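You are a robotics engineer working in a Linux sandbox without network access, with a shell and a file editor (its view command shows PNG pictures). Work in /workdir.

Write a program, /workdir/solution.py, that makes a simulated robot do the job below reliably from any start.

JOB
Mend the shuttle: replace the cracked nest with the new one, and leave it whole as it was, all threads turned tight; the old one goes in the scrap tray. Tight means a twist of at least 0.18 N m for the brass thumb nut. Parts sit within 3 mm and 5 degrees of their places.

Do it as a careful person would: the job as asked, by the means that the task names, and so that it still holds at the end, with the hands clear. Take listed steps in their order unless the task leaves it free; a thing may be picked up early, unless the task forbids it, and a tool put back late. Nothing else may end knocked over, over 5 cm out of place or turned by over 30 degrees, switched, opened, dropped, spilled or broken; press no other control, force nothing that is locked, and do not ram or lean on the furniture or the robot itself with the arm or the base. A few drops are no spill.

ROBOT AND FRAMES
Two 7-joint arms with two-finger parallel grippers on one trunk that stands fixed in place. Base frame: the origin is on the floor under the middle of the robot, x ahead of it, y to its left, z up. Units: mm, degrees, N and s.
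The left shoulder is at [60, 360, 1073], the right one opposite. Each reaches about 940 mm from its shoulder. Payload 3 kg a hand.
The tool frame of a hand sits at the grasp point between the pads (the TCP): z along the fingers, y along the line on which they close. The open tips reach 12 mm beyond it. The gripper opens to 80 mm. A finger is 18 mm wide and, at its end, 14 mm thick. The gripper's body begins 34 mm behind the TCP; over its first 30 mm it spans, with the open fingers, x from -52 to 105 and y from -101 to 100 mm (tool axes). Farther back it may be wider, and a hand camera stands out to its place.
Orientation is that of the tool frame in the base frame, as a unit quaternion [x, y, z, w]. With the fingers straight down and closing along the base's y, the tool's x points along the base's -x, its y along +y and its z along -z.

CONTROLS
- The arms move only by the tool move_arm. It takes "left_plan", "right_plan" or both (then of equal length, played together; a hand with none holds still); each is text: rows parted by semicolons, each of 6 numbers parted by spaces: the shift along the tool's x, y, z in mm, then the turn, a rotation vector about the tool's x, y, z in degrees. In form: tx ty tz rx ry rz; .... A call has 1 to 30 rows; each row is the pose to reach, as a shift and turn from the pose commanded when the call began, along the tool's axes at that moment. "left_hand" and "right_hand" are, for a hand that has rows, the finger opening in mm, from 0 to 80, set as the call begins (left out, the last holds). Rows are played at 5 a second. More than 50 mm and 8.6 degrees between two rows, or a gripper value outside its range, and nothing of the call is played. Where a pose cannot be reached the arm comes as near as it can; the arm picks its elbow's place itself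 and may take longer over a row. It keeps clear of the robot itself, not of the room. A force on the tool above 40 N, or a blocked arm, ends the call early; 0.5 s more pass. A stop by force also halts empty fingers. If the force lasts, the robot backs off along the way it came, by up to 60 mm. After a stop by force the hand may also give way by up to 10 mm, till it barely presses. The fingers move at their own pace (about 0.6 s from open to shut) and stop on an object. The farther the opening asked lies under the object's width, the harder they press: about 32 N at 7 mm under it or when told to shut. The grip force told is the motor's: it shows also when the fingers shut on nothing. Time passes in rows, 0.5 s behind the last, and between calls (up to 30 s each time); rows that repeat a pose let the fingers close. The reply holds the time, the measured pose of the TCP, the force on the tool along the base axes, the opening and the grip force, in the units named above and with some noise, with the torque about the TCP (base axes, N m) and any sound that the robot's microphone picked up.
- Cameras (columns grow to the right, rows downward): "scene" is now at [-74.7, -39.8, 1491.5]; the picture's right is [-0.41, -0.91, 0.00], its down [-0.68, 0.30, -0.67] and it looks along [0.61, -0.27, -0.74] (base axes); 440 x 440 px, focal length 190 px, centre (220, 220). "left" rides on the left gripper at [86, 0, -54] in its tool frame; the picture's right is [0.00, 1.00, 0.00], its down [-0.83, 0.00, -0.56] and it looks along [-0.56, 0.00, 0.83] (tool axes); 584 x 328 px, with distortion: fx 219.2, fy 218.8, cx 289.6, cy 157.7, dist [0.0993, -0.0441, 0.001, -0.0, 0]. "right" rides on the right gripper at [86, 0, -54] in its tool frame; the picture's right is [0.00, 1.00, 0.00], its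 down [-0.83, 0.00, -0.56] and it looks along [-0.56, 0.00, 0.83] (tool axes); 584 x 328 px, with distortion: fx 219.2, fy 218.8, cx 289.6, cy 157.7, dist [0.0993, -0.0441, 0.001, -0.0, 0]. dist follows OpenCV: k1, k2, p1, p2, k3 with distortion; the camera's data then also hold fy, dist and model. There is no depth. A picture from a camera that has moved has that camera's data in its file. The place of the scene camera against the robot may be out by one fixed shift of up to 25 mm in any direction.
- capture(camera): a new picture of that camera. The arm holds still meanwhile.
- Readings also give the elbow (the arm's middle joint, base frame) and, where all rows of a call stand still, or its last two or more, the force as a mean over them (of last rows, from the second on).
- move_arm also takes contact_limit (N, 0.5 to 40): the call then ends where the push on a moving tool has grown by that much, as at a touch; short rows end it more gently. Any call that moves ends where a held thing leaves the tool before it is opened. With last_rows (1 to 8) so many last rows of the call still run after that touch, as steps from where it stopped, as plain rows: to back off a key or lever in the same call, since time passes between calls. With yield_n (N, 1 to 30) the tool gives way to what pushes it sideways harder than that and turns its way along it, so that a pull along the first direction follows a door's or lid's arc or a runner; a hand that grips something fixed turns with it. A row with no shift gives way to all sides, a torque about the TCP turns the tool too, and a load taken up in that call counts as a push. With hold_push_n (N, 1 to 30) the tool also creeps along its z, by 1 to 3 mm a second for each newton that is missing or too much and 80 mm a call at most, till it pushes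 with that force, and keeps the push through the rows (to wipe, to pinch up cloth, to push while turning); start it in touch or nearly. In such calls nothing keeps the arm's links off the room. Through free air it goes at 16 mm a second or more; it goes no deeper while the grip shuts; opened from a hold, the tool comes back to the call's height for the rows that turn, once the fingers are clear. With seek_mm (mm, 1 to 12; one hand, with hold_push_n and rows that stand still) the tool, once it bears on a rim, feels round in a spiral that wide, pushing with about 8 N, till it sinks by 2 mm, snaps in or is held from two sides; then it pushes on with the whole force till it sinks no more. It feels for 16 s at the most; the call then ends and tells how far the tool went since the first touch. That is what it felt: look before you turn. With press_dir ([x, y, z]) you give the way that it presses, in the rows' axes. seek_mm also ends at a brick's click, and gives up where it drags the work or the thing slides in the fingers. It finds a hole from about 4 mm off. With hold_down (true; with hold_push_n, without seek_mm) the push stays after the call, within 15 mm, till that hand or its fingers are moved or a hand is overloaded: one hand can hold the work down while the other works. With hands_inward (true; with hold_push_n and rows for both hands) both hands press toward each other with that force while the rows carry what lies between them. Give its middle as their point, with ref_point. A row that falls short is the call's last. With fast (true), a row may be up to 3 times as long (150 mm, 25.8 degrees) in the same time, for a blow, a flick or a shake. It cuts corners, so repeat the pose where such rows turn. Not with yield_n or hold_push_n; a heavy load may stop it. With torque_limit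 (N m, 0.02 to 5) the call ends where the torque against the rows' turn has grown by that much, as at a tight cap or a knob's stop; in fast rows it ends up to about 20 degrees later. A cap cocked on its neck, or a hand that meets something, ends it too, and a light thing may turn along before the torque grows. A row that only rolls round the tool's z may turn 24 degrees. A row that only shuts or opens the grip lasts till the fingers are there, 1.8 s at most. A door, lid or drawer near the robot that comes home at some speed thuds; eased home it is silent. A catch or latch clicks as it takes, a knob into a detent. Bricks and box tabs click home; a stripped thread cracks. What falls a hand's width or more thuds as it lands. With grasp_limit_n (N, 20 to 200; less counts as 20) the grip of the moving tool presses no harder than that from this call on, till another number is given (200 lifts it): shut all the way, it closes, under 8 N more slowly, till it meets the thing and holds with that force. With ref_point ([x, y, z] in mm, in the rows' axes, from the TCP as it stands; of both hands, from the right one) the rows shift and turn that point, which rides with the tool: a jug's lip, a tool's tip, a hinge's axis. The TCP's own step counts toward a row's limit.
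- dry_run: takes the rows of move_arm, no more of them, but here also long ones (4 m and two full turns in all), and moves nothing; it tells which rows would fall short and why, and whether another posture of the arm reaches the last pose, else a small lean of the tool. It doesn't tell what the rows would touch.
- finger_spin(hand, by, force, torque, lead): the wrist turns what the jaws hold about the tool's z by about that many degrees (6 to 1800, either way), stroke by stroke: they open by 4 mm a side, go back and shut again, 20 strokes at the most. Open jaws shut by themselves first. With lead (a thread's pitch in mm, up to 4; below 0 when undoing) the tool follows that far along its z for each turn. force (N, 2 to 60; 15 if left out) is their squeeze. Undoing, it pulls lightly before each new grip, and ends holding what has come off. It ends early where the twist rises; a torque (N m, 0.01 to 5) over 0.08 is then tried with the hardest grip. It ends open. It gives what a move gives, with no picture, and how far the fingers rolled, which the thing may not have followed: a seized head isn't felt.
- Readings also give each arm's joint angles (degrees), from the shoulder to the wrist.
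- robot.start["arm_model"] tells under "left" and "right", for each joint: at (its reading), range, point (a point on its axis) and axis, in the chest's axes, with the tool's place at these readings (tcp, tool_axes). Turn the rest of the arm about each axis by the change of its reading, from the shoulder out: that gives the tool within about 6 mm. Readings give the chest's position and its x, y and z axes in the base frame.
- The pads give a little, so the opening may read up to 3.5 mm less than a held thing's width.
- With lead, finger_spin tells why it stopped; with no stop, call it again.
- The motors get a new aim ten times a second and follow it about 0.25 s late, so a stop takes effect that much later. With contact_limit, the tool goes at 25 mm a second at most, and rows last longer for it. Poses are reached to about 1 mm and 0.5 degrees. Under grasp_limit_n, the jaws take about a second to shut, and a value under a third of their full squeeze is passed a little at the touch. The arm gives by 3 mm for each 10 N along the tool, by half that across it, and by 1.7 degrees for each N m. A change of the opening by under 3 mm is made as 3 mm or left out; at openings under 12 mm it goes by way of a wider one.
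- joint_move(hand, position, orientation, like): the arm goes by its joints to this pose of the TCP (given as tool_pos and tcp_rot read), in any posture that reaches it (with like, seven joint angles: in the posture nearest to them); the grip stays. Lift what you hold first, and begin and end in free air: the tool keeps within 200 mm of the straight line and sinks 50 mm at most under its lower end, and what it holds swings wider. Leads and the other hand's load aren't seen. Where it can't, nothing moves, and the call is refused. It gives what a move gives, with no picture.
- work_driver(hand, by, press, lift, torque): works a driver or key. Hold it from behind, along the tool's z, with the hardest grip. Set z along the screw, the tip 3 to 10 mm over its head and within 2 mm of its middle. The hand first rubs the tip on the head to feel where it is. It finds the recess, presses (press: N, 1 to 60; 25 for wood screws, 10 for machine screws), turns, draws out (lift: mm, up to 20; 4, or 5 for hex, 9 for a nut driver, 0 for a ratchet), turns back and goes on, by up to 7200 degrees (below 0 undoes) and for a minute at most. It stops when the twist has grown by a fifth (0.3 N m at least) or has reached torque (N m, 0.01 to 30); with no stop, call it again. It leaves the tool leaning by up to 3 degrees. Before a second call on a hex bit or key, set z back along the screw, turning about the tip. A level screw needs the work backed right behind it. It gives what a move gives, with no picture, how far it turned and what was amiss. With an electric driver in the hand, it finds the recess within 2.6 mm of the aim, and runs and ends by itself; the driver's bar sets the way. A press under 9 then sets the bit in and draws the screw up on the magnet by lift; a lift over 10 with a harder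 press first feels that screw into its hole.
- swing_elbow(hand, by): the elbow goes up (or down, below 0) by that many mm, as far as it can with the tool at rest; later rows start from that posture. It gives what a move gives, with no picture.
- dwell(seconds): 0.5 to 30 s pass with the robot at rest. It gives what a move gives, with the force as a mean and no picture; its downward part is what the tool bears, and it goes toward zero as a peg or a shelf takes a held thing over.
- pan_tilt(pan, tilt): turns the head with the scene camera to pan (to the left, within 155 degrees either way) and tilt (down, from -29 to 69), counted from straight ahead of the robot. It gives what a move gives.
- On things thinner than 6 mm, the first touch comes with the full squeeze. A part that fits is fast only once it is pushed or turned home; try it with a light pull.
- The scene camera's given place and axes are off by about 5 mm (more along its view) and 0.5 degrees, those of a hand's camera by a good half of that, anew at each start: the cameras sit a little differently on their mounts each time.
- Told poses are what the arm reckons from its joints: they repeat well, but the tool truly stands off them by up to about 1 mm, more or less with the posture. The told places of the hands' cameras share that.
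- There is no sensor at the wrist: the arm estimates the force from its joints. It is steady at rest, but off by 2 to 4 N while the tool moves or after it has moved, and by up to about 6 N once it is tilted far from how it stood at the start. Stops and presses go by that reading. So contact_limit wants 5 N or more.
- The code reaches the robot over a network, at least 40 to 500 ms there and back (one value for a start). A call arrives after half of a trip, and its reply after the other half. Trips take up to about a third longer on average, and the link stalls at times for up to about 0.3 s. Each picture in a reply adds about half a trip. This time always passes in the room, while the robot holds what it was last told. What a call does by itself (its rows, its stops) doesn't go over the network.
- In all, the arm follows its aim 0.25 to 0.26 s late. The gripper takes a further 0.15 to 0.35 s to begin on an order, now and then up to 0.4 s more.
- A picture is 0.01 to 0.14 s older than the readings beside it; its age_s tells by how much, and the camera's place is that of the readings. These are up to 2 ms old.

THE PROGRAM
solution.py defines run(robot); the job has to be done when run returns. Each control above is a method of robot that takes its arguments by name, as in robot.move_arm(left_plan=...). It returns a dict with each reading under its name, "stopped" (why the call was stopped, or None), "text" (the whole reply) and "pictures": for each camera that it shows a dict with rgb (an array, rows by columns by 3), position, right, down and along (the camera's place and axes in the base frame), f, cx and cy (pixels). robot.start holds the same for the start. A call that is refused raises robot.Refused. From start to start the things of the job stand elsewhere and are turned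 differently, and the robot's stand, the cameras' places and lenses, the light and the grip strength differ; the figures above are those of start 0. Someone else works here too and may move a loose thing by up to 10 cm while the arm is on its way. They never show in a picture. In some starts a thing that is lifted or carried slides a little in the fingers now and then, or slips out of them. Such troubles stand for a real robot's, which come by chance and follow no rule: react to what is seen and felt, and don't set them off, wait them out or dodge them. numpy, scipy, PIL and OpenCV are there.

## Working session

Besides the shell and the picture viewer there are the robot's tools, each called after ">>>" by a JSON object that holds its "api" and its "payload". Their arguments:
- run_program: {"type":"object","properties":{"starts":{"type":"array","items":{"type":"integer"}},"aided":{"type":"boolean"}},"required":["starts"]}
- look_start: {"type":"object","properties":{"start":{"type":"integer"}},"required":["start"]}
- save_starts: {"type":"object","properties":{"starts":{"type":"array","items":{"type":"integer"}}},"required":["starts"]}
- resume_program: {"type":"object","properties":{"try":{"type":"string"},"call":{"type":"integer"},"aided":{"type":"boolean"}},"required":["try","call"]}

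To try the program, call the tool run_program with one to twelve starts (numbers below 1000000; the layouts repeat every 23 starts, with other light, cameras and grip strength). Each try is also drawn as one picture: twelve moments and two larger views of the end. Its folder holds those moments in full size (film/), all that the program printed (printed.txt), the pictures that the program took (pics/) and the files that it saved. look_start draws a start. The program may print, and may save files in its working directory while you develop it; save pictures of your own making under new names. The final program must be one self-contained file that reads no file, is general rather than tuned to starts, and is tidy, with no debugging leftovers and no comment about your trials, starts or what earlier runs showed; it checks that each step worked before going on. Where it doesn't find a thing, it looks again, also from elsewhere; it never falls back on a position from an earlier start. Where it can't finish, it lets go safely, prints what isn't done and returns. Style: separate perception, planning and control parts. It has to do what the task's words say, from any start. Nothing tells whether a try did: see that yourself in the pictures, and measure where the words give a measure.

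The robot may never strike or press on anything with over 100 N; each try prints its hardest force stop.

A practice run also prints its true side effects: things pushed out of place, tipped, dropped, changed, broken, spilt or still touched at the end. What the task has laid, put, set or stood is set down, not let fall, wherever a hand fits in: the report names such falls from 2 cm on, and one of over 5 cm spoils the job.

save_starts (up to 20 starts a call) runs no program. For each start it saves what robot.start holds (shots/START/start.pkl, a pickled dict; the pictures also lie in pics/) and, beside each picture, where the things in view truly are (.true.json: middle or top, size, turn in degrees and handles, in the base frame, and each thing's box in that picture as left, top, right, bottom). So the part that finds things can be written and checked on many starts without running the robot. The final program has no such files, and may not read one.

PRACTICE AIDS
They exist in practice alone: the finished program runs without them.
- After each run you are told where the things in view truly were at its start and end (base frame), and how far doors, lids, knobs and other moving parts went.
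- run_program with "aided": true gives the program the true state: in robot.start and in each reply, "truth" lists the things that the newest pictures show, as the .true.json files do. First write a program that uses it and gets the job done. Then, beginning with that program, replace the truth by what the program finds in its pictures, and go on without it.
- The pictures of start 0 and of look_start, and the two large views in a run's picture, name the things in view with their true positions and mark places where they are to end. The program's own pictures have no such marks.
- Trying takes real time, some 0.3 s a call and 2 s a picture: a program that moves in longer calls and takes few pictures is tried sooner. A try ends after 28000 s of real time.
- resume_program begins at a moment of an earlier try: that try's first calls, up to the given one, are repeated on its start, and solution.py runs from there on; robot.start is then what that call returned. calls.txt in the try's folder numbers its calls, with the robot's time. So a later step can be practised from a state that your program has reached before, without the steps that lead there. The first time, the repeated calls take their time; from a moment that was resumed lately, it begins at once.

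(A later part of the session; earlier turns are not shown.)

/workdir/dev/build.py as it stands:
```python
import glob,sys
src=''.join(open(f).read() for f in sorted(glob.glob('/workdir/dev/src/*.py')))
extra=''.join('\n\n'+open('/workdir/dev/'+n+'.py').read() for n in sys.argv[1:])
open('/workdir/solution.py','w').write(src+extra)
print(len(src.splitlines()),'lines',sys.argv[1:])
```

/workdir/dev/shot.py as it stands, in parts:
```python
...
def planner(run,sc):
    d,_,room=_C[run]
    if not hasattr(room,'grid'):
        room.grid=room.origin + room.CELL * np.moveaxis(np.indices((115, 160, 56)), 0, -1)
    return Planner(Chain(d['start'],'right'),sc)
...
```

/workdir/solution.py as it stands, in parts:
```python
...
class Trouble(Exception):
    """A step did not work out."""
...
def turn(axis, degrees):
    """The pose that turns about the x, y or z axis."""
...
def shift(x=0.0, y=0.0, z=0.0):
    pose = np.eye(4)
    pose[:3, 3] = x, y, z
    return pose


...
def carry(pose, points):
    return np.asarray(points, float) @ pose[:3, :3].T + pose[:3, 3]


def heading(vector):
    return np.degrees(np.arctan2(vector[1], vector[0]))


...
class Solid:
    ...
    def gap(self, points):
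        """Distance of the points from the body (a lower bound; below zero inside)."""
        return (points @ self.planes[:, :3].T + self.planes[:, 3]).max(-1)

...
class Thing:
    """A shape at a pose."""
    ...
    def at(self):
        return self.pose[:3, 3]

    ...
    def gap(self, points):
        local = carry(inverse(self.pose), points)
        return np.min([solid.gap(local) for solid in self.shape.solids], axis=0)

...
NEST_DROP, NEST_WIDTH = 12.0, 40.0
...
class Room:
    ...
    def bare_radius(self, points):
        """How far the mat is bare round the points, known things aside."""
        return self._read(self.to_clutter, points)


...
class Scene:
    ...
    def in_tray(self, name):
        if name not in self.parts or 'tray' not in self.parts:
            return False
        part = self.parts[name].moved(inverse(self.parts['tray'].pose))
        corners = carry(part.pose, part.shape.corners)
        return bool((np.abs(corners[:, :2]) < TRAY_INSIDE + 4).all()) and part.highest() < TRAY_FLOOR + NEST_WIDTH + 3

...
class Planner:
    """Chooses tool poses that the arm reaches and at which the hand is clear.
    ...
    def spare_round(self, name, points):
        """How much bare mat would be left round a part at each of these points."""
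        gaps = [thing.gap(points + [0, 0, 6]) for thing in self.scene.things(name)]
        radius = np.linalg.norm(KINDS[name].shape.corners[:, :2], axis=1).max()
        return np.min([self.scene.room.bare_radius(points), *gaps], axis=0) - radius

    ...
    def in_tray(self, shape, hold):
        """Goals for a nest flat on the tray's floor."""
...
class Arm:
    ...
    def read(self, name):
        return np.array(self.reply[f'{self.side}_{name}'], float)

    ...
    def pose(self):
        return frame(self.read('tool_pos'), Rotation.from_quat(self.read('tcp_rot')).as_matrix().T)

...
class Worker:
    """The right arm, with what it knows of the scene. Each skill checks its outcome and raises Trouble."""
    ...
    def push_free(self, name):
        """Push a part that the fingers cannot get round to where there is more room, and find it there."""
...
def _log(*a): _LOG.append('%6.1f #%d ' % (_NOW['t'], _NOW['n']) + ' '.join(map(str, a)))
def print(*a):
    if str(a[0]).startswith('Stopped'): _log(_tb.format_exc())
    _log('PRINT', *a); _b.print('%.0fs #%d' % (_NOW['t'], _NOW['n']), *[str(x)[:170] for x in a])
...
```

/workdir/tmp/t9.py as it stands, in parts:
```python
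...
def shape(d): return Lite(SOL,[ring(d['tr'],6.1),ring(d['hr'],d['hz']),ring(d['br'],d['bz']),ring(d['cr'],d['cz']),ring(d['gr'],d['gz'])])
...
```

```bash
cd /workdir && cat dev/src/60_plan*
```

```text
# =============================================================================
# Planning: the arm's postures
# =============================================================================

class Chain:
    """The joints of an arm. The third one swings the elbow, and names the posture."""

    ELBOW, WRIST = 3, 4

    def __init__(self, start, side):
        model, chest = start['arm_model'][side], frame(start['chest position'], start['chest axes'])
        self.readings, self.ranges = np.array(model['at'], float), np.array(model['range'], float)
        self.points = carry(chest, model['point'])
        self.axes = np.array([chest[:3, :3] @ axis / np.linalg.norm(axis) for axis in model['axis']])
        self.tool = chest @ frame(model['tcp'], model['tool_axes'])
        self.shoulder = self.points[1]

    def forward(self, joints):
        """The tool's pose, and a point and the axis of each joint."""
        pose, points, axes = np.eye(4), [], []
        for point, axis, angle in zip(self.points, self.axes, joints - self.readings):
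            points.append(carry(pose, point))
            axes.append(pose[:3, :3] @ axis)
            pose = pose @ nudge([*point, *axis * angle]) @ shift(*-point)
        return pose @ self.tool, np.array(points), np.array(axes)

    def solve(self, joints, goal, swing=None):
        """The joints that reach a pose with the least change, or with the given swing; None if out of reach."""
        joints = np.array(joints, float)
        if swing is not None:
            joints[2] = swing
        for _ in range(20):
            tool, points, axes = self.forward(joints)
            miss = np.r_[(goal - tool)[:3, 3] / 300, cv2.Rodrigues(goal[:3, :3] @ tool[:3, :3].T)[0][:, 0]]
            if np.linalg.norm(miss) < 1e-4:
                return joints
            slopes = np.vstack([np.cross(axes, tool[:3, 3] - points).T / 300, axes.T])
            slopes[:, 2] *= swing is None
            step = slopes.T @ np.linalg.solve(slopes @ slopes.T + 1e-4 * np.eye(6), miss)
            joints += np.degrees(step) * min(1.0, 0.4 / np.abs(step).max())
        return None

    def usual(self, goal):
        """Joints with the elbow up from which to solve for a pose."""
        bearing = heading(goal[:3, 3] - self.shoulder)
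        return np.array([bearing, 45, 0, 90, 0, 45, bearing - tool_angles(goal)[0]])

    def spare(self, joints, room):
        """By about how many mm a posture keeps its distance from the room and from the joints' ends."""
        if joints is None:
            return -np.inf
        gaps = room.gap(self.forward(joints)[1][[self.ELBOW, self.WRIST]]) - (150, 85)
        ends = np.r_[joints - self.ranges[:, 0] - 6, self.ranges[:, 1] - 6 - joints, joints[3] - 45, 60 - abs(joints[2])]
        return min(gaps.min(), 5 * ends.min())

    def reaches(self, goal, room, give=0.0):
        swing = 0.17 * tool_angles(goal)[0] - 20
        joints = self.solve(self.usual(goal), goal, swing)
        return joints is not None and any(self.spare(self.solve(joints, goal, swing + more), room) > -give
                                          for more in (0, -15, 15, -30))

    def stretches_to(self, goal):
        """Whether the arm gets to a pose at all before its elbow is straight."""
        joints = self.solve(self.usual(goal), goal, 0.0)
        return joints is not None and joints[3] > 36

    def posture_for(self, joints, start, path, room):
        """A better posture in which to begin a path; None if the present one will do."""
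        def least_spare(posture):
            least = 0.0
            for pose in path:
                posture = None if posture is None else self.solve(posture, pose)
                least = min(least, self.spare(posture, room))
            return least

        best, best_spare = None, least_spare(joints) + 3
        for change in (-12, 12, -24, 24, -36, 36):
            if best_spare >= 0:
                break
            other = self.solve(joints, start, joints[2] + change)
            if self.spare(other, room) >= min(0.0, self.spare(joints, room)) and least_spare(other) > best_spare:
                best, best_spare = other, least_spare(other)
        return best


# =============================================================================
# Planning: grasps, places and routes
# =============================================================================

Grip = collections.namedtuple('Grip', 'pose closing width rises')
Grasp = collections.namedtuple('Grasp', 'tool hold opening width margin')

PLAY = 12.0             # how much wider than a part the fingers open to let it go
RISE = 3.0              # how far above a part's middle the TCP holds it
STROKE = (-100, 120)    # the widest turn of the hand on a nut


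class Planner:
    """Chooses tool poses that the arm reaches and at which the hand is clear.

    Goals are functions that list, for a part's shape and its pose in the hand,
    the tool poses at which it could be let go, the best first.
    """

    MARGINS = (12.0, 5.0)
    FINGER_MARGIN = 2.2

    def __init__(self, chain, scene):
        self.chain, self.scene = chain, scene
        self.blocked = []    # grasps on the way to which the hand met something

    @property
    def give(self):
        """Limits give a little once a part is in the hand, since it never sits there quite as planned."""
        return 2.0 if self.scene.held else 0.0

    @staticmethod
    @functools.lru_cache
    def finger_points(opening):
        return np.vstack([carry(finger.pose, FINGER.surface) for finger in fingers_at(opening)])

    def gap(self, points, without=None):
        """The least distance of the points from the bench and the things on it."""
        bench = self.scene.room.bench
        low = points[points[:, 2] < bench + 125]
        return min(points[:, 2].min() - bench,
                   *(thing.gap(low).min(initial=np.inf) for thing in self.scene.things(without)))

    def clear(self, tool, opening, margin, without=None):
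        for body, least in ((PALM.corners, margin), (self.finger_points(opening), self.FINGER_MARGIN),
                            (PALM.surface, margin)):
            points = carry(tool, body)
            if self.scene.room.gap(points).min() + self.give < margin or self.gap(points, without) + self.give < least:
                return False
        return True

    def handy(self, tool):
        yaw, lean, roll = tool_angles(tool)
        return max(-115 - yaw, yaw - 190, -50 - lean, lean - 55, abs(roll) - 30) <= 1.5 * self.give

    def fits(self, tool, opening, margin, without=None):
        return (self.handy(tool) and self.clear(tool, opening, margin, without)
                and self.chain.reaches(tool, self.scene.room, 4 * self.give))

    # ----- grasps

    @staticmethod
    def grips(thing):
        """The ways to close on a part, for each of the poses in which it looks alike."""
        if thing.shape is NUT:
            axis = thing.pose[:3, 2]
            across = np.cross(axis, [1, 0, 0] if abs(axis[2]) > 0.95 else [0, 0, 1])
            across /= np.linalg.norm(across)
            first = frame(thing.at, [np.cross(across, axis), across, axis])
            poses = [first @ turn('z', spin) for spin in range(0, 360, 15)]
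            return [Grip(pose, pose[:3, 1], NUT_WIDTH, (RISE, 4.5, 6, 9, 11.5)) for pose in poses]
        poses, rises = [thing.pose, thing.pose @ turn('z', 180)], (RISE, 6, 9, 12, 15, 19, 23)
        grips = ([Grip(pose, pose[:3, 1], NEST_WIDTH, rises) for pose in poses]
                 + [Grip(thing.pose, side * thing.pose[:3, 2], 2 * NEST_DROP, rises) for side in (1, -1)])
        if np.abs(thing.pose[2, 1:3]).min() > 0.15:    # it leans, and may be taken by two edges
            level = turn('z', heading(thing.pose[:, 0]))[:3, 1]
            width = np.ptp(carry(thing.pose, NEST.corners) @ level)
            grips += [Grip(thing.pose, side * level, width, (RISE, 5.5, 8)) for side in (1, -1)]
        return grips

    def grasps(self, thing, yaw_now):
        """All grasps of a part, the plainest first. A twisted one turns the part as the fingers shut."""
        long = thing.shape is NEST
        choices = []
        places = [(grip, carry(grip.pose, [offset, 0, 0]) + [0, 0, rise], abs(offset) / 8 + rise / 2)
                  for grip in self.grips(thing) if abs(grip.closing[2]) < 0.45
                  for rise in grip.rises for offset in ((0, -12, 12, -24, 24, -36, 36) if long else [0])]
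        for ((pose, closing, width, _), at, cost), lean, twist, cramped in itertools.product(
                [place for place in places if not long or thing.gap(place[1]) < 3.5],
                (0, 10, -10, 20, -20, -30, 30, 40, -40, 48, -48),
                (0, 14, -14, 28, -28, 42, -42) if long else [0],
                (False, True)):
            yaw = (heading(closing) - 90 + twist - LOWEST_YAW) % 360 + LOWEST_YAW
            cost += (abs(lean) / 8 + abs(twist) / 3 + 3 * cramped + 20 * abs(closing[2])
                     + abs(yaw - yaw_now) / 150 + max(0, abs(yaw - 10) - 100) / 15)
            choices.append((cost, pose, closing, width, at, lean, twist, cramped))
        for _, pose, closing, width, at, lean, twist, cramped in sorted(choices, key=lambda choice: choice[0]):
            square = tool_pose(at, heading(closing) - 90, 0, -np.degrees(np.arcsin(closing[2]))) @ turn('y', lean)
            across = width / np.cos(np.radians(twist)) + 18 * np.tan(np.radians(abs(twist)))
            yield Grasp(spun(square, twist, at), inverse(square) @ pose,
                        min(round(across + (10 if cramped else 17)), OPEN), width, self.MARGINS[cramped])

    def grasp(self, name, goals, yaw_now):
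        """The plainest grasp of a part from which it can be brought to a goal; None if there is none."""
        thing, room = self.scene.parts[name], self.scene.room
        for grasp in self.grasps(thing, yaw_now):
            if (any(distance(grasp.tool, tool) < 5 and angle_between(grasp.tool, tool) < 8 for tool in self.blocked)
                    or not any(map(self.handy, goals(thing.shape, grasp.hold)))
                    or not self.fits(grasp.tool, grasp.opening, grasp.margin)):
                continue
            turned = grasp.tool @ grasp.hold
            body = carry(turned, thing.shape.surface)
            if abs(turned[:3, 0] @ thing.pose[:3, 0]) < 0.99 and thing.shape is NEST and (
                    room.gap(body).min() < 2 or self.gap(body, name) < -1):
                continue
            if self.release(name, grasp.hold, grasp.width, goals) is not None:
                return grasp
        return None

    def release(self, name, hold, width, goals):
        """The best tool pose at which to let go a part that is held so; None if there is none.

        The hand feels its way down to it, so the fingertips may touch a little before the part does.
        """
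        return next((tool for margin in self.MARGINS for tool in goals(KINDS[name].shape, hold)
                     if self.fits(above(tool, 4), round(width + PLAY), margin, name)), None)

    def lanes(self, name):
        """Directions and lengths by which a part could be pushed to have more room round it, the best first."""
        thing, lanes = self.scene.parts[name], []
        body, foot = carry(thing.pose, thing.shape.surface), np.r_[thing.at[:2], self.scene.room.bench]
        for angle in heading(thing.pose[:, 0]) + np.arange(0, 360, 30 if name in NUTS else 90):
            way = turn('z', angle)[:3, 0]
            for length in range(10, 131, 10):
                if self.gap(body + way * length, name) < -3 or self.scene.room.gap(body + way * length).min() < 0:
                    break
                before, after = self.spare_round(name, np.array([foot, foot + way * length]))
                if after > before + 10:
                    lanes.append((length / 10 - min(after, 25), angle, length))
        return [lane[1:] for lane in sorted(lanes)]

    def push(self, name):
        """The first and the last pose of a push with shut fingers along a lane; None if there is none."""
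        thing = self.scene.parts[name]
        body = carry(thing.pose, thing.shape.surface)
        for angle, length in self.lanes(name):
            way = turn('z', angle)[:3, 0]
            rear = body[body @ way < (body @ way).min() + 4].mean(0)
            yaws = sorted((angle + quarter + 135) % 360 - 135 for quarter in (0, 90, 180, 270))
            for rise, lean, back, yaw in itertools.product((RISE, 8, 13), (0, -20, 20), (15, 21), sorted(yaws, key=abs)):
                start, end = (tool_pose(rear + way * run + [0, 0, rise], yaw, lean) for run in (-back, length - 12))
                if (self.fits(start, 0, self.MARGINS[-1]) and self.fits(end, 0, self.MARGINS[-1], name)
                        and all(self.clear(tool, 0, self.MARGINS[-1], name) for tool in glide(start, end, 8))):
                    return start, end
        return None

    # ----- goals

    @staticmethod
    def askew(shape, hold):
        """Whether a nest is held by two edges and not by two faces."""
        return shape is NEST and np.abs(hold[1, :3]).max() < 0.99

    def spare_round(self, name, points):
        """How much bare mat would be left round a part at each of these points."""
        gaps = [thing.gap(points + [0, 0, 6]) for thing in self.scene.things(name)]
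        radius = np.linalg.norm(KINDS[name].shape.corners[:, :2], axis=1).max()
        return np.min([self.scene.room.bare_radius(points), *gaps], axis=0) - radius

    def spots(self, name, near):
        """A few bare places on the mat for a part, each with room for the hand."""
        room = self.scene.room
        points = room.grid[::3, ::3, 0].reshape(-1, 3)
        spare = self.spare_round(name, points)
        cost = (np.linalg.norm(points - near, axis=1) + 6 * np.maximum(0, 50 - spare)
                + 6 * np.maximum(0, 140 - room.wall_gap(points)) + 6 * np.maximum(0, 140 - room.gap(points + [0, 0, 60]))
                + 6 * np.maximum(0, np.linalg.norm((points - self.chain.shoulder)[:, :2], axis=1) - 720))
        chosen = []
        for point in points[np.argsort(cost)][spare[np.argsort(cost)] > 8]:
            if len(chosen) < 5 and all(np.linalg.norm(point - other) > 40 for other in chosen):
                chosen.append(point)
        return chosen

    def on_bench(self, name, near, upright=True):
        """Goals on the bare mat: upright, or else tipped with its top toward the robot, from where it can be righted."""
        slack = (0, 6, -6, 12, -12, 20, -20) if name in NUTS else (0, 4, -4, 8, -8)
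        tips = slack if upright else [side * 90 + more for more in slack for side in (1, -1)]
        spots, yaw_now = self.spots(name, near[:3, 3]), tool_angles(near)[0]

        def awkwardness(tool, hold):
            return abs(tool_angles(tool)[0] - yaw_now) if upright else (tool @ hold)[0, 2]

        def goals(shape, hold):
            for tip in () if self.askew(shape, hold) else tips:
                tool = above(turn('y', tip) @ inverse(hold), -Thing(shape, turn('y', tip)).lowest())
                tool = turn('z', -tool_angles(tool)[0]) @ tool
                if self.handy(tool) and carry(tool, PALM.corners)[:, 2].min() > 0:
                    tools = sorted((turn('z', yaw) @ tool for yaw in [yaw_now, *range(-90, 181, 30)]),
                                   key=lambda turned: awkwardness(turned, hold))
                    yield from (shift(*spot) @ turned for spot in spots if self.spare_round(name, spot[None])[0] > 5
                                for turned in tools[:None if upright else 5])
        return goals

    def anyhow(self, name, near):
        """Goals on the bare mat for a part however it is held; it tips onto a side when it is let go."""
        spots, yaw_now = self.spots(name, near[:3, 3]), tool_angles(near)[0]

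        def goals(shape, hold):
            for lean, spot, yaw in itertools.product((0, 20, -20, 40), spots, (yaw_now, 0, 60, -60)):
                tool = tool_pose(spot, yaw, lean)
                yield above(tool, spot[2] - Thing(shape, tool @ hold).lowest())
        return goals

    def in_tray(self, shape, hold):
        """Goals for a nest flat on the tray's floor."""
        tray = self.scene.parts['tray'].pose @ shift(z=TRAY_FLOOR)
        for rest in OLD_KIND.rests[:4]:
            if (rest @ inverse(hold))[2, 2] < -0.6 and not self.askew(shape, hold):
                tools = [tray @ shift(x) @ turn('z', end + skew) @ rest @ inverse(hold)
                         for x, skew in ((0, 0), (-13, 0), (13, 0), (0, 15), (0, -15)) for end in (0, 180)]
                yield from sorted(tools, key=lambda tool: abs(tool_angles(tool)[0] - 10) > 95)

    def on_studs(self, shape, hold):
        """Goals for a nest on the shuttle; it has to be held squarely and near its middle to be pushed home."""
        if abs(hold[0, 3]) < 16 + self.give and hold[2, 2] < 0.01 * self.give - 0.92 and abs(hold[1, 0]) < 0.025:
            tools = [self.scene.seat('new nest') @ turn('z', end) @ inverse(hold) for end in (0, 180)]
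            yield from sorted(tools, key=lambda tool: abs(tool_angles(tool)[0] - 10))

    def on_thread(self, name):
        """Goals for a nut, held straight, at the beginning of its stud's thread and of a stroke."""
        yaw = self.stroke(name)[1]

        def goals(shape, hold):
            if abs(hold[0, 3]) < 3.5 and -1 < hold[2, 3] < 8 and hold[2, 2] < -0.99:
                place = self.scene.seat(name)[:3, 3] + [0, 0, THREAD]
                yield shift(*place) @ turn('z', yaw - tool_angles(inverse(hold))[0]) @ inverse(hold)
        return goals

    def stroke(self, name):
        """The widest range of yaw in which the hand can turn a nut."""
        place = self.scene.seat(name)[:3, 3] + [0, 0, RISE + 1]
        runs = itertools.groupby(range(STROKE[0], STROKE[1] + 1, 10), lambda yaw: self.clear(
            tool_pose(place, yaw), NUT_WIDTH + PLAY, self.MARGINS[-1], name))
        yaws = max((list(run) for clear, run in runs if clear), key=len, default=[0])
        if yaws[-1] - yaws[0] < 40:
            raise Trouble(f'there is no room to turn the {name}')
        return yaws[0], yaws[-1]

    def viewpoints(self, place, height):
        """Tool poses at a height over the bench from which the camera looks at a place, each from another side."""
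        for yaws in ((0, 15, -15), (55, 40, 70), (-55, -40, -70), (105, 120, 90), (-100, -90), (165, 150, 180)):
            for lean, yaw in itertools.product((0, -15, 15, 30), yaws):
                tool = tool_pose((0, 0, self.scene.room.bench + height), yaw, lean)
                eye = tool @ CAMERA_SEAT
                aim = eye[:3, 3] + eye[:3, 2] * (place[2] - eye[2, 3]) / eye[2, 2]
                tool = shift(*place - aim) @ tool
                if self.fits(tool, OPEN, self.MARGINS[0]):
                    yield tool
                    break

    # ----- routes

    def route(self, start, goal, opening):
        """The corners of a clear way between two tool poses: up, across and down; None if there is none."""
        scene, room = self.scene, self.scene.room
        body = [PALM.surface, self.finger_points(round(opening))]
        if scene.held:
            body.append(carry(scene.hold, KINDS[scene.held].shape.surface))
        body = np.vstack(body)

        def raised(tool, level):
            return above(tool, max(0.0, room.bench + level - carry(tool, body)[:, 2].min()))

        def drawn_in(tool, from_wall, reach):
            """The tool at least so far from the wall, and at most so far out from the shoulder."""
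            tool = shift(*room.wall[:3] * max(0.0, from_wall - room.wall_gap(tool[:3, 3]))) @ tool
            out = (tool[:3, 3] - self.chain.shoulder)[:2]
            return shift(*out * min(0.0, reach / np.linalg.norm(out) - 1)) @ tool

        def clear(tool):
            points = carry(tool, body)
            return room.gap(points).min() >= room_margin and self.gap(points) >= leeway

        def ways(level, limits):
            """Turning on the way, or only at its end, or only at its beginning."""
            first, last = raised(start, level), raised(goal, level)
            a, b = drawn_in(first, *limits), drawn_in(last, *limits)
            across = shift(*(b - a)[:3, 3])
            for middle in ([], [raised(across @ a, level)], [raised(inverse(across) @ b, level)]):
                yield [first, a, *middle, b, last]

        leeway = 22 if scene.held and scene.held not in NUTS else 5    # a nest may tip in the fingers
        room_margin = min(11.0, *(room.wall_gap(carry(tool, body)).min() for tool in (start, goal))) - 1
        choices = [(level + detour, level, limits) for level in range(72 if scene.missing else 48, 260, 12)
                   for detour, limits in ((0, (0, np.inf)), (30, (150, np.inf)), (120, (150, 600)))]
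        for _, level, limits in sorted(choices):
            for corners in ways(level, limits):
                legs = [leg for leg in itertools.pairwise(corners) if not np.allclose(*leg)]
                if (all(clear(tool) for leg in legs for tool in glide(*leg, 10, 5))
                        and all(self.chain.stretches_to(tool) for leg in legs for tool in glide(*leg, 45, 12))):
                    return corners + [goal]
        return None
```

```bash
cd /workdir && sed -n 1,290p dev/src/80_job.py
```

```text
# =============================================================================
# Control: looking, picking up and setting down
# =============================================================================

HOVER = 55.0

# Tool poses from the arm's shoulder that overlook the bench, and where the idle hand waits.
LOOKOUTS = [tool_pose((580, 190, -70)), tool_pose((580, -10, -70)), tool_pose((680, 90, -120), lean=10),
            tool_pose((520, 330, -40), 25), tool_pose((460, 40, 0), lean=10)]
WAITING = tool_pose((420, -60, -23))


class Worker:
    """The right arm, with what it knows of the scene. Each skill checks its outcome and raises Trouble."""

    def __init__(self, robot):
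        self.arm, self.chain = Arm(robot, 'right'), Chain(robot.start, 'right')
        self.scene = Scene()
        self.planner = Planner(self.chain, self.scene)

    # ----- moving

    def checked(self, stopped, touch_expected=False):
        """Pass on why a call stopped, unless the held part is gone or the arm met something unforeseen."""
        name = self.scene.held
        if name and (self.arm.width < 8 or 'left the tool' in (stopped or '')):
            self.scene.lose(name, self.arm.pose[:3, 3])
            raise Trouble(f'the {name} slipped out of the fingers')
        if stopped and not touch_expected:
            raise Trouble(stopped)
        return stopped

    def move(self, poses, opening=None, **limits):
        self.checked(self.arm.play(poses, opening, **limits))

    def feel(self, poses, force):
        """Move till something bears with this force; gives whether it did."""
        return bool(self.checked(self.arm.play(poses, contact_limit=force), touch_expected=True))

    def travel(self, goal, opening=None, then=()):
        """Go to a pose by a clear route, in a posture that also suits the poses that follow."""
        self.loosen()
        corners = self.planner.route(self.arm.aim, goal, max(self.arm.width, opening or 0))
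        if corners is None:
            raise Trouble('there is no clear way for the hand')
        path = []
        for a, b in itertools.pairwise(corners):
            if not np.allclose(a, b):
                path += [a] + glide(a, b, 22 if self.scene.held else 45)
        if distance(self.arm.aim, corners[0]) > 2:
            self.move(glide(self.arm.aim, corners[0], 22))
        posture = self.chain.posture_for(self.arm.read('joint angles'), corners[0], [*path, *then], self.scene.room)
        if posture is not None:
            self.checked(self.arm.change_posture(posture))
        self.move(path[1:] + [goal], opening)

    def line_up(self, tool, opening=None):
        """Bring the tool exactly to a pose close by."""
        for _ in range(4):
            self.move(glide(self.arm.aim, tool), opening)
            if distance(self.arm.pose, tool) < 0.4 and angle_between(self.arm.pose, tool) < 0.5:
                return

    def rise(self, height):
        start = self.arm.pose
        self.move(glide(start, above(start, height)), contact_limit=15)

    def loosen(self):
        """Open the fingers a little if they press on something that is not to be carried."""
        if not self.scene.held and self.arm.read('grasp_force') > 5:
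            self.checked(self.arm.set_fingers(min(self.arm.width + PLAY, OPEN)))

    def shut(self, width, tool=None):
        """Close the fingers, at a pose close by if one is given, on something of this width."""
        self.move([self.arm.aim if tool is None else tool] * 2, 0)
        for _ in range(3):
            if self.arm.read('grasp_force') < 12 or self.arm.width > width + 2:
                self.checked(self.arm.set_fingers(0))
        if not min(width, NUT_WIDTH) - 4 < self.arm.width < width + 2:
            raise Trouble(f'the fingers shut to {self.arm.width:.0f} mm, not on something of {width:.0f} mm')

    # ----- looking

    def glance(self):
        view = self.arm.view(self.scene.camera)
        self.scene.observe(view)
        return view

    def look(self):
        """Take a picture; no part may go missing in it."""
        missing = set(self.scene.missing)
        view = self.glance()
        for name in self.scene.missing.keys() - missing:
            raise Trouble(f'the {name} is not where it was')
        return view

    def survey(self):
        """Find the shuttle from above the bench, then measure it and map the room from closer by."""
        scene, views, shuttle = self.scene, [], None
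        for lookout in LOOKOUTS:
            self.move(glide(self.arm.aim, shift(*self.chain.shoulder) @ lookout), OPEN)
            views.append(self.arm.view(scene.camera))
            if len(views) == 2:
                seat_camera(views, scene.camera)
            if len(views) >= 3 and (shuttle := find_shuttle(views[-3:], AS_FOUND.values())) is not None:
                break
        else:
            raise Trouble('the shuttle cannot be found')
        for offset, yaw in (((0, 0, 130), 0), ((-20, 10, 150), 60)):
            self.move(glide(self.arm.aim, tool_pose(shuttle[:3, 3] + offset, yaw)))
            views.append(self.arm.view(scene.camera))
        scene.set_up(views, shuttle)
        while scene.missing:
            views.append(self.hunt(next(iter(scene.missing))))
        scene.map_room(views)

    def hunt(self, name):
        """Look for a missing part, first where it was last seen and then all over the mat; gives the last view."""
        scene, examined = self.scene, []
        places = [(scene.missing[name], 150, 2)] + [
            (scene.shuttle.at + (x, y, 0), 200, 3) for x, y in ((-60, 0), (-60, -160), (-40, 200), (100, -90), (100, 120))]
        for place, height, sides in places:
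            for tool in itertools.islice(self.planner.viewpoints(place, height), sides):
                self.travel(tool, None if scene.held else OPEN)
                view = self.glance()
                if name not in scene.missing:
                    return view
                search = scene.search(name, [view])
                hint, grade = best_of([search.anywhere(), search.anywhere(free=True)])
                if grade > POSSIBLE and sum(np.linalg.norm(hint.at - other) < 30 for other in examined) < 2:
                    examined.append(hint.at)
                    if self.examine(name, hint.at):
                        return view
        raise Trouble(f'the {name} cannot be found')

    def examine(self, name, place):
        """Look closely from several sides at what may be a missing part; gives whether it is."""
        views = []
        for tool in itertools.islice(self.planner.viewpoints(place, 100 if name in NUTS else 130), 3):
            self.travel(tool)
            views.append(self.glance())
            if name not in self.scene.missing:
                return True
        return bool(views) and self.scene.identify(name, views, place)

    # ----- picking up

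    def ways_to_bench(self, name):
        near = self.arm.aim
        return [*(self.planner.on_bench(name, near, upright) for upright in (True, False)), self.planner.anyhow(name, near)]

    def fetch(self, name, goals):
        """Get a part into the hand so that it can reach a goal, if need be by setting it down elsewhere first."""
        for _ in range(5):
            if not self.scene.held:
                self.pick_up(name, goals)
            if self.planner.release(name, self.scene.hold, self.arm.width, goals) is not None:
                return
            self.set_aside()
        raise Trouble(f'the {name} cannot be taken the right way')

    def pick_up(self, name, goals=None):
        scene = self.scene
        choices = ([goals] if goals else []) + self.ways_to_bench(name)
        for attempt in range(5):
            grasp = next(filter(None, (self.planner.grasp(name, choice, self.arm.yaw) for choice in choices)), None)
            if grasp is None:
                self.push_free(name)
                continue
            hover = above(grasp.tool, HOVER)
            if attempt and distance(hover, self.arm.aim) < 15 and angle_between(hover, self.arm.aim) < 20:
                break
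            self.travel(hover, grasp.opening, [grasp.tool])
            self.look()
        else:
            raise Trouble(f'the {name} does not stay in its place')

        expected = scene.parts[name].pose
        self.move(glide(self.arm.aim, hover), grasp.opening)
        if self.feel(glide(hover, grasp.tool), 8):
            self.planner.blocked.append(grasp.tool)
            raise Trouble(f'the hand met something on its way down to the {name}')
        self.look()
        if distance(scene.parts[name].pose, expected) > 4:
            raise Trouble(f'the {name} has moved')
        self.shut(grasp.width)
        scene.take(name, grasp.hold)
        self.rise(HOVER)
        self.look()

    def push_free(self, name):
        """Push a part that the fingers cannot get round to where there is more room, and find it there."""
        push = self.planner.push(name)
        if push is None:
            raise Trouble(f'there is no room to grasp the {name}')
        start, end = push
        self.travel(above(start, HOVER), 0, push)
        self.look()
        self.move(glide(self.arm.aim, start), contact_limit=8)
        self.scene.lose(name, (self.scene.parts[name].pose + end - start)[:3, 3])
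        self.feel(glide(start, end), 15)
        self.move(glide(self.arm.aim, start, 4)[:1])
        self.rise(HOVER)
        self.hunt(name)

    # ----- setting down

    def carry_over(self, goals, height, then=lambda tool: [tool]):
        """Bring the held part over a goal and see how it sits in the fingers; gives the tool pose for letting go."""
        name = self.scene.held
        for attempt in range(5):
            tool = self.planner.release(name, self.scene.hold, self.arm.width, goals)
            if tool is None:
                raise Trouble(f'the {name} cannot be set down as it is held')
            hover = above(tool, height)
            if attempt and distance(hover, self.arm.aim) < 4 and angle_between(hover, self.arm.aim) < 4:
                return tool
            self.travel(hover, then=then(tool))
            self.look()
        raise Trouble(f'the {name} does not stay still in the fingers')

    def touch_down(self, tool):
        """Lower the held part to about this pose till it bears; gives how far above the pose that was."""
        gentle = [above(tool, z) for z in np.arange(6, -17, -1.5) if tool[2, 3] + z < self.arm.aim[2, 3]]
        if not self.feel(glide(self.arm.aim, gentle[0]) + gentle[1:], 6):
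            raise Trouble(f'nothing bears the {self.scene.held}')
        return self.arm.pose[2, 3] - tool[2, 3]

    def let_go(self, tool, mounted=False):
        self.scene.put(tool @ self.scene.hold, mounted)
        self.loosen()
        self.rise(HOVER)

    def set_down(self, goals):
        tool = self.carry_over(goals, 48)
        self.move(glide(self.arm.aim, above(tool, 48)))
        if self.touch_down(tool) > 10:
            raise Trouble(f'something is under the {self.scene.held}')
        self.let_go(tool)
        self.look()

    def set_aside(self):
        """Set the held part down on the mat, upright if the hold allows it."""
        name = self.scene.held
        for goals in self.ways_to_bench(name):
            if self.planner.release(name, self.scene.hold, self.arm.width, goals) is not None:
                return self.set_down(goals)
        return self.lay_down()

    def lay_down(self):
        """Lower the held part straight down onto whatever is there, and let it go."""
        start, name = self.arm.aim, self.scene.held
        depth = start[2, 3] - self.scene.room.bench
        self.feel([above(start, -z) for z in np.arange(2, depth, 2)], 6)
        self.let_go(self.arm.pose)
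        self.scene.lose(name, start[:3, 3])

    def back_off(self):
        """After trouble: let go of whatever is fast, and rise clear of the things on the bench."""
        scene, start = self.scene, self.arm.pose
        height = scene.room.bench + 80 - start[2, 3]
        if scene.held and height > 0 and self.feel([above(start, z) for z in np.arange(2, height + 2, 2)], 12):
            name = scene.held
            scene.put(self.arm.pose @ scene.hold, mounted=name in NUTS)
            if name not in NUTS or np.linalg.norm((scene.parts[name].pose - scene.seat(name))[:2, 3]) > 5:
                scene.lose(name, start[:3, 3])
        self.loosen()
        if not scene.held and height > 0:
            self.rise(height)


# =============================================================================
# Control: the job
# =============================================================================

TIGHT = 0.18    # N m
TRIES = 8


class Mending(Worker):
    """Takes the steps that the state of the scene calls for, so that one that fails is simply taken again."""

    def __init__(self, robot):
        super().__init__(robot)
        self.tight = set()
        self.inspected = False

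    # ----- nuts
```

```bash
cd /workdir && sed -n 291,530p dev/src/80_job.py; cat dev/debug.py; cat dev/inject.py
```

```text
    def reach_nut(self, name, yaw, sweep):
        """Bring the open fingers round a nut on its stud; gives the place for the TCP."""
        def place():
            return self.scene.parts[name].at + [0, 0, RISE + 0.3]

        if np.linalg.norm(self.arm.aim[:3, 3] - place()) > 8:
            self.travel(tool_pose(place() + [0, 0, 40], yaw), NUT_WIDTH + PLAY + 5,
                        glide(tool_pose(place(), yaw), tool_pose(place(), yaw + sweep)))
            self.gauge(name, self.look())
            self.line_up(tool_pose(place() + [0, 0, 40], yaw))
            self.move([tool_pose(place(), yaw)], contact_limit=8)
        return place()

    def gauge(self, name, view):
        """How far a part on the studs is above its seat, as a view shows it."""
        height = self.scene.gauge(name, view)
        if height is None:
            self.scene.lose(name, self.scene.seat(name)[:3, 3])
            raise Trouble(f'the {name} is not on the shuttle')
        return height

    def turn_nut(self, name, place, start, end, **manner):
        """Grip a nut anew at one yaw and turn it to another; `place` follows it. Gives whether it held back."""
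        if abs(self.arm.yaw - start) > 2 or self.arm.read('grasp_force') > 5:
            self.checked(self.arm.roll(self.arm.yaw - start, opening=NUT_WIDTH + PLAY))
        self.shut(NUT_WIDTH, tool_pose(place, start))
        self.centre(place)
        stopped = self.checked(self.arm.roll(start - end, lead=PITCH, **manner), 'torque_limit' in manner)
        self.centre(place)
        place[2] = self.scene.screw(name, start - self.arm.yaw) + RISE + 0.3
        return bool(stopped)

    def centre(self, place):
        """The jaws pull the hand onto the nut's axis along the line on which they close."""
        closing = self.arm.pose[:2, 1]
        place[:2] += closing * ((self.arm.pose[:2, 3] - place[:2]) @ closing)

    @staticmethod
    def strokes(sweep):
        """More strokes of this many degrees than the whole thread needs."""
        return int((THREAD + 3) / PITCH * 360 / sweep)

    def comes_free(self):
        """Pull lightly at the held nut."""
        start = self.arm.pose
        fast = self.feel([above(start, z) for z in range(1, 9)], 6)
        if fast:
            self.move([start])
        return not fast

    def unscrew(self, name):
        scene = self.scene
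        low, high = self.planner.stroke(name)
        place = self.reach_nut(name, low, high - low)
        for _ in range(self.strokes(high - low)):
            self.turn_nut(name, place, low, high)
            nut = scene.parts[name].pose
            if nut[2, 3] - scene.seat(name)[2, 3] > THREAD - 1.5:
                scene.take(name, shift(z=RISE) @ turn('y', 180))
                if self.comes_free():
                    self.rise(10)
                    self.look()
                    return self.set_aside()
                scene.put(nut, mounted=True)
        raise Trouble(f'the {name} does not come off')

    def park(self, name):
        if not self.scene.held:
            self.pick_up(name)
        self.set_aside()

    def start_thread(self, name):
        scene, goals = self.scene, self.planner.on_thread(name)
        low, high = self.planner.stroke(name)

        def stroke(tool):
            return [spun(tool, -angle, (tool @ scene.hold)[:3, 3]) for angle in range(8, high - low + 1, 8)]

        self.fetch(name, goals)
        for attempt in range(3):
            tool = self.carry_over(goals, 12, stroke)
            self.line_up(above(tool, 10))
            self.touch_down(tool)
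            if attempt:
                self.seek()
            self.move(stroke(self.arm.aim), hold_push_n=5)
            if not self.comes_free():
                scene.put(above(scene.seat(name), THREAD), mounted=True)
                scene.screw(name, high - low)
                return
        raise Trouble(f'the {name} does not take the thread')

    def seek(self):
        """Feel round for the studs' holes."""
        self.checked(self.arm.play([self.arm.aim] * 2, hold_push_n=8, seek_mm=4), touch_expected=True)

    def tighten(self, name):
        scene = self.scene
        low, high = self.planner.stroke(name)
        place = self.reach_nut(name, high, low - high)
        for _ in range(self.strokes(high - low)):
            held_back = self.turn_nut(name, place, high, low, torque_limit=0.3)
            down = scene.parts[name].at[2] - scene.seat(name)[2, 3] < 0.1
            if (held_back or down) and self.nip_up(name, place, low, high):
                break
        else:
            raise Trouble(f'the {name} does not get tight')
        self.loosen()
        self.rise(45)
        if self.gauge(name, self.glance()) > 2:
            raise Trouble(f'the {name} is tight but not down on the nest')
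        self.tight.add(name)

    def nip_up(self, name, place, low, high):
        """Turn a nut on till the pads slide on it, and try it slowly with the twist; gives whether it bore that twice."""
        start = min(high, (low + high) / 2 + 48)
        for _ in range(2):
            self.turn_nut(name, place, start, max(low, start - 96), torque_limit=3 * TIGHT)
            if not self.turn_nut(name, place, start, start - 12, pace=1.5, torque_limit=1.15 * TIGHT):
                return False
        return True

    # ----- nests

    def scrap(self, name):
        self.fetch(name, self.planner.in_tray)
        self.set_down(self.planner.in_tray)
        if not self.scene.in_tray(name):
            raise Trouble(f'the {name} is not in the tray')

    def fit(self, name):
        self.fetch(name, self.planner.on_studs)
        for height in (26, 8):
            tool = self.carry_over(self.planner.on_studs, STUD_TOP - PLATE_TOP + height)
        self.line_up(above(tool, STUD_TOP - PLATE_TOP + 6))
        if self.touch_down(tool) > 2.5:
            self.seek()
            if self.touch_down(above(self.arm.aim, tool[2, 3] - self.arm.aim[2, 3])) > 2.5:
                raise Trouble(f'the {name} does not go down over the studs')
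        self.let_go(tool, mounted=True)
        if self.gauge(name, self.glance()) > 2:
            self.scene.lose(name, tool[:3, 3])
            raise Trouble(f'the {name} is not down on the plate')

    # ----- the whole

    def inspect(self, _):
        """A last look at the tray and at the shuttle."""
        for place, height in ((self.scene.parts['tray'].at, 150), (self.scene.seat('new nest')[:3, 3], 120)):
            for tool in itertools.islice(self.planner.viewpoints(place, height), 1):
                self.travel(tool, OPEN)
            view = self.look()
        for name in ('new nest', *NUTS):
            if self.gauge(name, view) > 2:
                self.tight.discard(name)
        self.inspected = True

    def due_steps(self):
        """The steps that can be taken now, each with the part that it is about, the most pressing first."""
        scene = self.scene
        nuts = sorted((nut for nut in NUTS if nut not in scene.missing), key=lambda nut: nut != scene.held)
        yield from ((self.hunt, name) for name in scene.missing)
        if 'new nest' not in scene.mounted:
            for nut in nuts:
                if nut in scene.mounted:
                    yield self.unscrew, nut
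                elif nut == scene.held or scene.in_the_way(nut):
                    yield self.park, nut
            if scene.mounted & set(NUTS):
                return
        if not scene.in_tray('old nest') and not {'old nest', 'tray'} & set(scene.missing):
            yield self.scrap, 'old nest'
        if 'new nest' in scene.mounted:
            yield from ((self.tighten if nut in scene.mounted else self.start_thread, nut)
                        for nut in sorted(nuts, key=lambda nut: nut not in scene.mounted) if nut not in self.tight)
        elif 'old nest' not in scene.mounted and 'new nest' not in scene.missing:
            yield self.fit, 'new nest'
        if not self.inspected and not self.undone():
            yield self.inspect, None

    def work(self):
        """A step that fails again and again, or before the arm has even moved, waits till another one has worked."""
        self.survey()
        failures = collections.Counter()
        for _ in range(100):
            steps = [due for due in self.due_steps() if failures[due] < TRIES]
            if not steps:
                return
            (step, name), reply = steps[0], self.arm.reply
            try:
                if self.scene.held and step != self.hunt and (self.scene.held != name or failures[step, name] % 2):
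                    self.set_aside()
                step(name)
                if step != self.hunt:
                    failures.clear()
            except Trouble as trouble:
                print(f'Trouble: {trouble}')
                idle = self.arm.reply is reply and not self.scene.held
                failures[step, name] += TRIES if idle else TRIES // 2 if step == self.hunt else 1
                with contextlib.suppress(Trouble):
                    self.back_off()

    def withdraw(self):
        """Set down what is still held, and take the hand away."""
        if self.scene.room:
            for put_away in (self.set_aside, self.set_aside, self.lay_down):
                with contextlib.suppress(Trouble):
                    self.back_off()
                    if self.scene.held:
                        put_away()
            self.travel(shift(*self.chain.shoulder) @ LOOKOUTS[0], OPEN)

    def undone(self):
        done = {'the old nest is not in the scrap tray': self.scene.in_tray('old nest'),
                'the new nest is not on the shuttle': 'new nest' in self.scene.mounted,
                **{f'the {nut} is not tight on the new nest': nut in self.tight for nut in NUTS}}
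        return [text for text, is_done in done.items() if not is_done]


def clear_left_arm(robot):
    arm = Arm(robot, 'left')
    arm.play(glide(arm.aim, shift(*Chain(robot.start, 'left').shoulder) @ WAITING))


def run(robot):
    job = Mending(robot)
    for stage in (functools.partial(clear_left_arm, robot), job.work, job.withdraw):
        try:
            stage()
        except Exception as trouble:    # whatever went wrong, the hand still has to let go and withdraw
            print(f'Stopped: {trouble}')
    undone = job.undone()
    print('Not done: ' + '; '.join(undone) if undone else 'The shuttle is mended.')
# ---------------------------------------------------------------- practice logging (not part of the final program)
import pickle as _pickle, time as _time, traceback as _tb, builtins as _b
_LOG, _SHOTS, _NOW = [], [], {'t': 0.0, 'n': 0, 'truth': None}
np.set_printoptions(precision=1, suppress=True, linewidth=250)
def _log(*a): _LOG.append('%6.1f #%d ' % (_NOW['t'], _NOW['n']) + ' '.join(map(str, a)))
def print(*a):
    if str(a[0]).startswith('Stopped'): _log(_tb.format_exc())
    _log('PRINT', *a); _b.print('%.0fs #%d' % (_NOW['t'], _NOW['n']), *[str(x)[:170] for x in a])
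def _p(pose): return '%s %s' % (pose[:3, 3], tool_angles(pose))
def _t(pose): return '%s h%.1f t%.1f' % (pose[:3, 3], heading(pose[:, 0]), tilt_of(pose))
class _Robot:
    def __init__(s, r): s._r, s.start, s.Refused = r, r.start, r.Refused
    def __getattr__(s, name):
        def call(**kw):
            try: rep = getattr(s._r, name)(**kw)
            except s.Refused as e:
                _log('REFUSED', name, e); raise
            _NOW['n'] += 1; _NOW['t'] = rep.get('time', _NOW['t'])
            if rep.get('truth'): _NOW['truth'] = rep['truth']
            if name != 'capture':
                k = {a: (b.count(';') + 1 if a.endswith('plan') else b) for a, b in kw.items() if a not in ('position', 'orientation', 'like', 'hand')}
                skip = ('left_', 'right_', 'chest', 'head pan', 'time', 'right joints', 'left joints')
                extra = ' | '.join(l for l in rep['text'].split('\n') if not l.startswith(skip))
                P = frame(rep['right_tool_pos'], Rotation.from_quat(rep['right_tcp_rot']).as_matrix().T)
                _log('  ', name[:5], ' '.join('%s=%s' % (a.replace('right_', ''), round(b, 2)) for a, b in k.items()), '->', _p(P), 'w', rep['right_width'], 'g', rep['right_grasp_force'],
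                     'F', rep['right_contact_force'], 'Tz', rep['right_torque'][2], 'j3,4', rep['right_joint angles'][2:4], 'ey', rep['right_elbow'][1], extra[:160])
            return rep
        return call
def _wrap(cls, name, show=None, before=False):
    f = getattr(cls, name)
    def g(self, *a, **k):
        if before: _log(name.upper(), *[x for x in a if isinstance(x, (str, int, float))])
        t0 = _time.process_time(); r = f(self, *a, **k)
        if show: _log('   .', name, show(self, r, *a), '(%.1fs)' % (_time.process_time() - t0))
        return r
    g.__name__ = name
    setattr(cls, name, g)
def _sight(self, r, *a): return '%s %.2f %s' % (self.kind.colour, r.grade, r.thing and _t(r.thing.pose))
for _n in ('survey', 'hunt', 'examine', 'pick_up', 'push_free', 'set_down', 'set_aside', 'lay_down', 'back_off'): _wrap(Worker, _n, before=True)
for _n in ('unscrew', 'park', 'start_thread', 'tighten', 'nip_up', 'scrap', 'fit', 'inspect', 'withdraw', 'seek'): _wrap(Mending, _n, before=True)
_wrap(Worker, 'touch_down', lambda s, r, *a: '%.1f' % r)
_wrap(Scene, 'gauge', lambda s, r, *a: '%s %s' % (a[0], r if r is None else round(r, 1)))
_wrap(Scene, 'identify', lambda s, r, *a: '%s %s' % (a[0], r and _t(s.parts[a[0]].pose)))
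_wrap(Planner, 'grasp', lambda s, r, *a: r and '%s %s off %s op %d' % (a[0], _p(r.tool), r.hold[:3, 3], r.opening))
_wrap(Search, 'anywhere', _sight)
_wrap(Search, 'in_hand', lambda s, r, *a: '%.2f %s axis %s' % (r.grade, (inverse(s.views[-1].tool) @ r.thing.pose)[:3, 3], (inverse(s.views[-1].tool) @ r.thing.pose)[:3, 2] * 57.3))
_GR = []
_refine, _anywhere = Search.refine, Search.anywhere
def _refine2(self, pose, free=False):
    r = _refine(self, pose, free)
    if not getattr(self, 'inner', False): _GR.append('%s %.2f' % (self.kind.colour, r.grade))
    return r
def _anywhere2(self, *a, **k):
    self.inner = True
    try: return _anywhere(self, *a, **k)
    finally: self.inner = False
Search.refine, Search.anywhere = _refine2, _anywhere2
_fit_shuttle = fit_shuttle
def fit_shuttle(views, pose, *a, **k):
    r = _fit_shuttle(views, pose, *a, **k)
    if len(views) == 1: _GR.append('shuttle %.2f %s' % (r[1], _t(r[0])))
    return r
def _snap(s, view):
    _SHOTS.append(dict(n=_NOW['n'], tool=view.tool, opening=view.opening, error=s.camera.error, cast=s.camera.cast, shuttle=s.shuttle.pose,
                       parts={n: t.pose for n, t in s.parts.items()}, mounted=set(s.mounted), held=s.held, hold=s.hold, missing=dict(s.missing)))
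    out = ', '.join(_GR); _GR.clear()
    if _NOW['truth']:
        names = {'tray': 'scrap tray', 'old nest': 'cracked nest', 'new nest': 'new nest'}
        est = {n: t.pose for n, t in s.parts.items()}
        if s.held: est[s.held] = view.tool @ s.hold
        for n, pose in est.items():
            c = carry(pose, [0, 0, 20 if n == 'tray' else -3 if n in NUTS else 0])
            tr = [np.array(t['centre']) for t in _NOW['truth'] if t['name'] == names.get(n, 'brass thumb nut') and 'centre' in t]
            if tr:
                e = min((c - t for t in tr), key=np.linalg.norm)
                if np.abs(e).max() > 1.3 and (n not in NUTS or len(tr) == 2 or np.abs(e).max() < 30): out += ' ERR %s %s' % (n, e)
    return out
_wrap(Scene, 'observe', lambda s, r, view: _snap(s, view))
_wrap(Scene, 'set_up', lambda s, r, views, _: _snap(s, views[-1]) + ' ' + _t(s.shuttle.pose) + ' ' + str({n: _t(t.pose) for n, t in s.parts.items()}))
_init = Mending.__init__
def _init2(self, robot): _init(self, robot); _NOW['job'] = self
Mending.__init__ = _init2
_run = run
def run(robot):
    try: _run(_Robot(robot))
    except Exception:
        _b.print(_tb.format_exc()); _log(_tb.format_exc())
    finally:
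        open('log.txt', 'w').write('\n'.join(_LOG) + '\n')
        room = _NOW['job'].scene.room
        room = room and {k: (v.astype(np.float16) if k == 'gaps' else v) for k, v in room.__dict__.items() if k != 'grid'}
        _pickle.dump(dict(shots=_SHOTS, room=room, start={k: v for k, v in robot.start.items() if k != 'pictures'}), open('shots.pkl', 'wb'))
# ---------------------------------------------------------------- practice only: let go of parts in mid-carry
_WANT = {'old nest': 1, 'new nest': 1, 'first nut': 1, 'second nut': 1}
_RNG = {}
_move = Worker.move
def _move2(self, poses, opening=None, **limits):
    name = self.scene.held
    if 'r' not in _RNG: _RNG['r'] = np.random.default_rng(int(self.arm.robot.start['pictures']['scene']['rgb'].sum()) % 100003 if 'pictures' in self.arm.robot.start else 0)
    rng = _RNG['r']
    if name and _WANT.get(name) and not limits and len(poses) >= 5 and distance(poses[0], poses[-1]) > 70 and (name not in NUTS or rng.random() < 0.6):
        _WANT[name] -= 1
        k = int(rng.integers(1, len(poses) - 1))
        _move(self, poses[:k], opening)
        _log('INJECT', name, k, len(poses), self.arm.pose[:3, 3])
        self.arm.play(poses[k:k + 1] * 2, self.arm.width + 25)
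        self.arm.play([above(self.arm.aim, 25)])
        self.arm.set_fingers(0); self.arm.set_fingers(0)
        self.checked('the held thing left the tool')
    return _move(self, poses, opening, **limits)
Worker.move = _move2
```

```bash
cd /workdir && cat > dev/inject2.py <<'EOF'
# ---------------------------------------------------------------- practice only: stale map entries and forced pushes
_R2 = {}
def _rng(self):
    if 'r' not in _R2: _R2['r'] = np.random.default_rng(int(self.arm.robot.start['pictures']['scene']['rgb'].sum()) % 100003)
    return _R2['r']
def _stale(self, name):
    if name in _R2: return
    _R2[name] = True
    rng, scene = _rng(self), self.scene
    thing = scene.parts[name]
    for _ in range(400):
        a, r = rng.uniform(0, 360), rng.uniform(40, 100)
        moved = Thing(thing.shape, shift(*turn('z', a)[:3, 0] * r) @ thing.pose @ turn('z', rng.uniform(-20, 20)))
        body = carry(moved.pose, moved.shape.surface) + [0, 0, 1]
        if self.planner.gap(body[body[:, 2] > scene.room.bench + 6], name) > 4 and scene.room.bare_radius(body).min() > 5:
            scene.parts[name] = moved
            _log('INJECT stale', name, moved.at - thing.at); _b.print('stale', name, moved.at - thing.at)
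            return
_set_down = Worker.set_down
def _set_down2(self, goals):
    if self.scene.held == 'old nest': _stale(self, 'tray')
    return _set_down(self, goals)
Worker.set_down = _set_down2
_pick_up = Worker.pick_up
def _pick_up2(self, name, goals=None):
    if name == 'new nest': _stale(self, name)
    if name in ('new nest', 'first nut') and ('push', name) not in _R2 and (name != 'new nest' or _rng(self).random() < 2):
        if name == 'first nut' or _R2.get('seen new'):
            _R2['push', name] = True
            _b.print('forced push', name)
            self.push_free(name)
    return _pick_up(self, name, goals)
Worker.pick_up = _pick_up2
_spare_round = Planner.spare_round
_lanes = Planner.lanes
def _lanes2(self, name):
    lanes = _lanes(self, name)
    if lanes: return lanes
    thing = self.scene.parts[name]
    body, foot = carry(thing.pose, thing.shape.surface), np.r_[thing.at[:2], self.scene.room.bench]
    out = []
    for angle in heading(thing.pose[:, 0]) + np.arange(0, 360, 90):
        way = turn('z', angle)[:3, 0]
        if all(self.gap(body + way * l, name) > -3 and self.scene.room.gap(body + way * l).min() > 0 for l in (10, 20, 30, 40)):
            out.append((-self.spare_round(name, (foot + way * 40)[None])[0], angle, 40))
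    return [o[1:] for o in sorted(out)]
Planner.lanes = _lanes2
_shut = Worker.shut
def _shut2(self, width, tool=None):
    if width == NEST_WIDTH and 'old nest' not in self.scene.mounted and self.scene.in_tray('old nest') and not _R2.get('seen new'):
        _R2['seen new'] = True
        raise Trouble('practice: take it again')
    return _shut(self, width, tool)
Worker.shut = _shut2
EOF
python dev/build.py debug inject2 && python -c "import ast;ast.parse(open('/workdir/solution.py').read())"; ls; cat dev/lg.sh
```

```text
1960 lines ['debug', 'inject2']
dev
pics
runs
shots
solution.py
start0
tab.py
tmp
#!/bin/bash
# usage: lg.sh run from to [width]
awk -v a=$2 -v b=$3 '{n=substr($2,2)+0} n>=a && n<=b' /workdir/runs/$1/log.txt | sed -E 's/ +/ /g; s/j3,4 \[[^]]*\] ey [-0-9.]+//; s/\([0-9.]+s\)//; s/stopped in row ([0-9]+) \(right hand\):/STOP r\1/; s/; the commanded.*//; s/ERR tray \[[^]]*\]//; s/move_ plan=/m/' | cut -c1-${4:-190}
```

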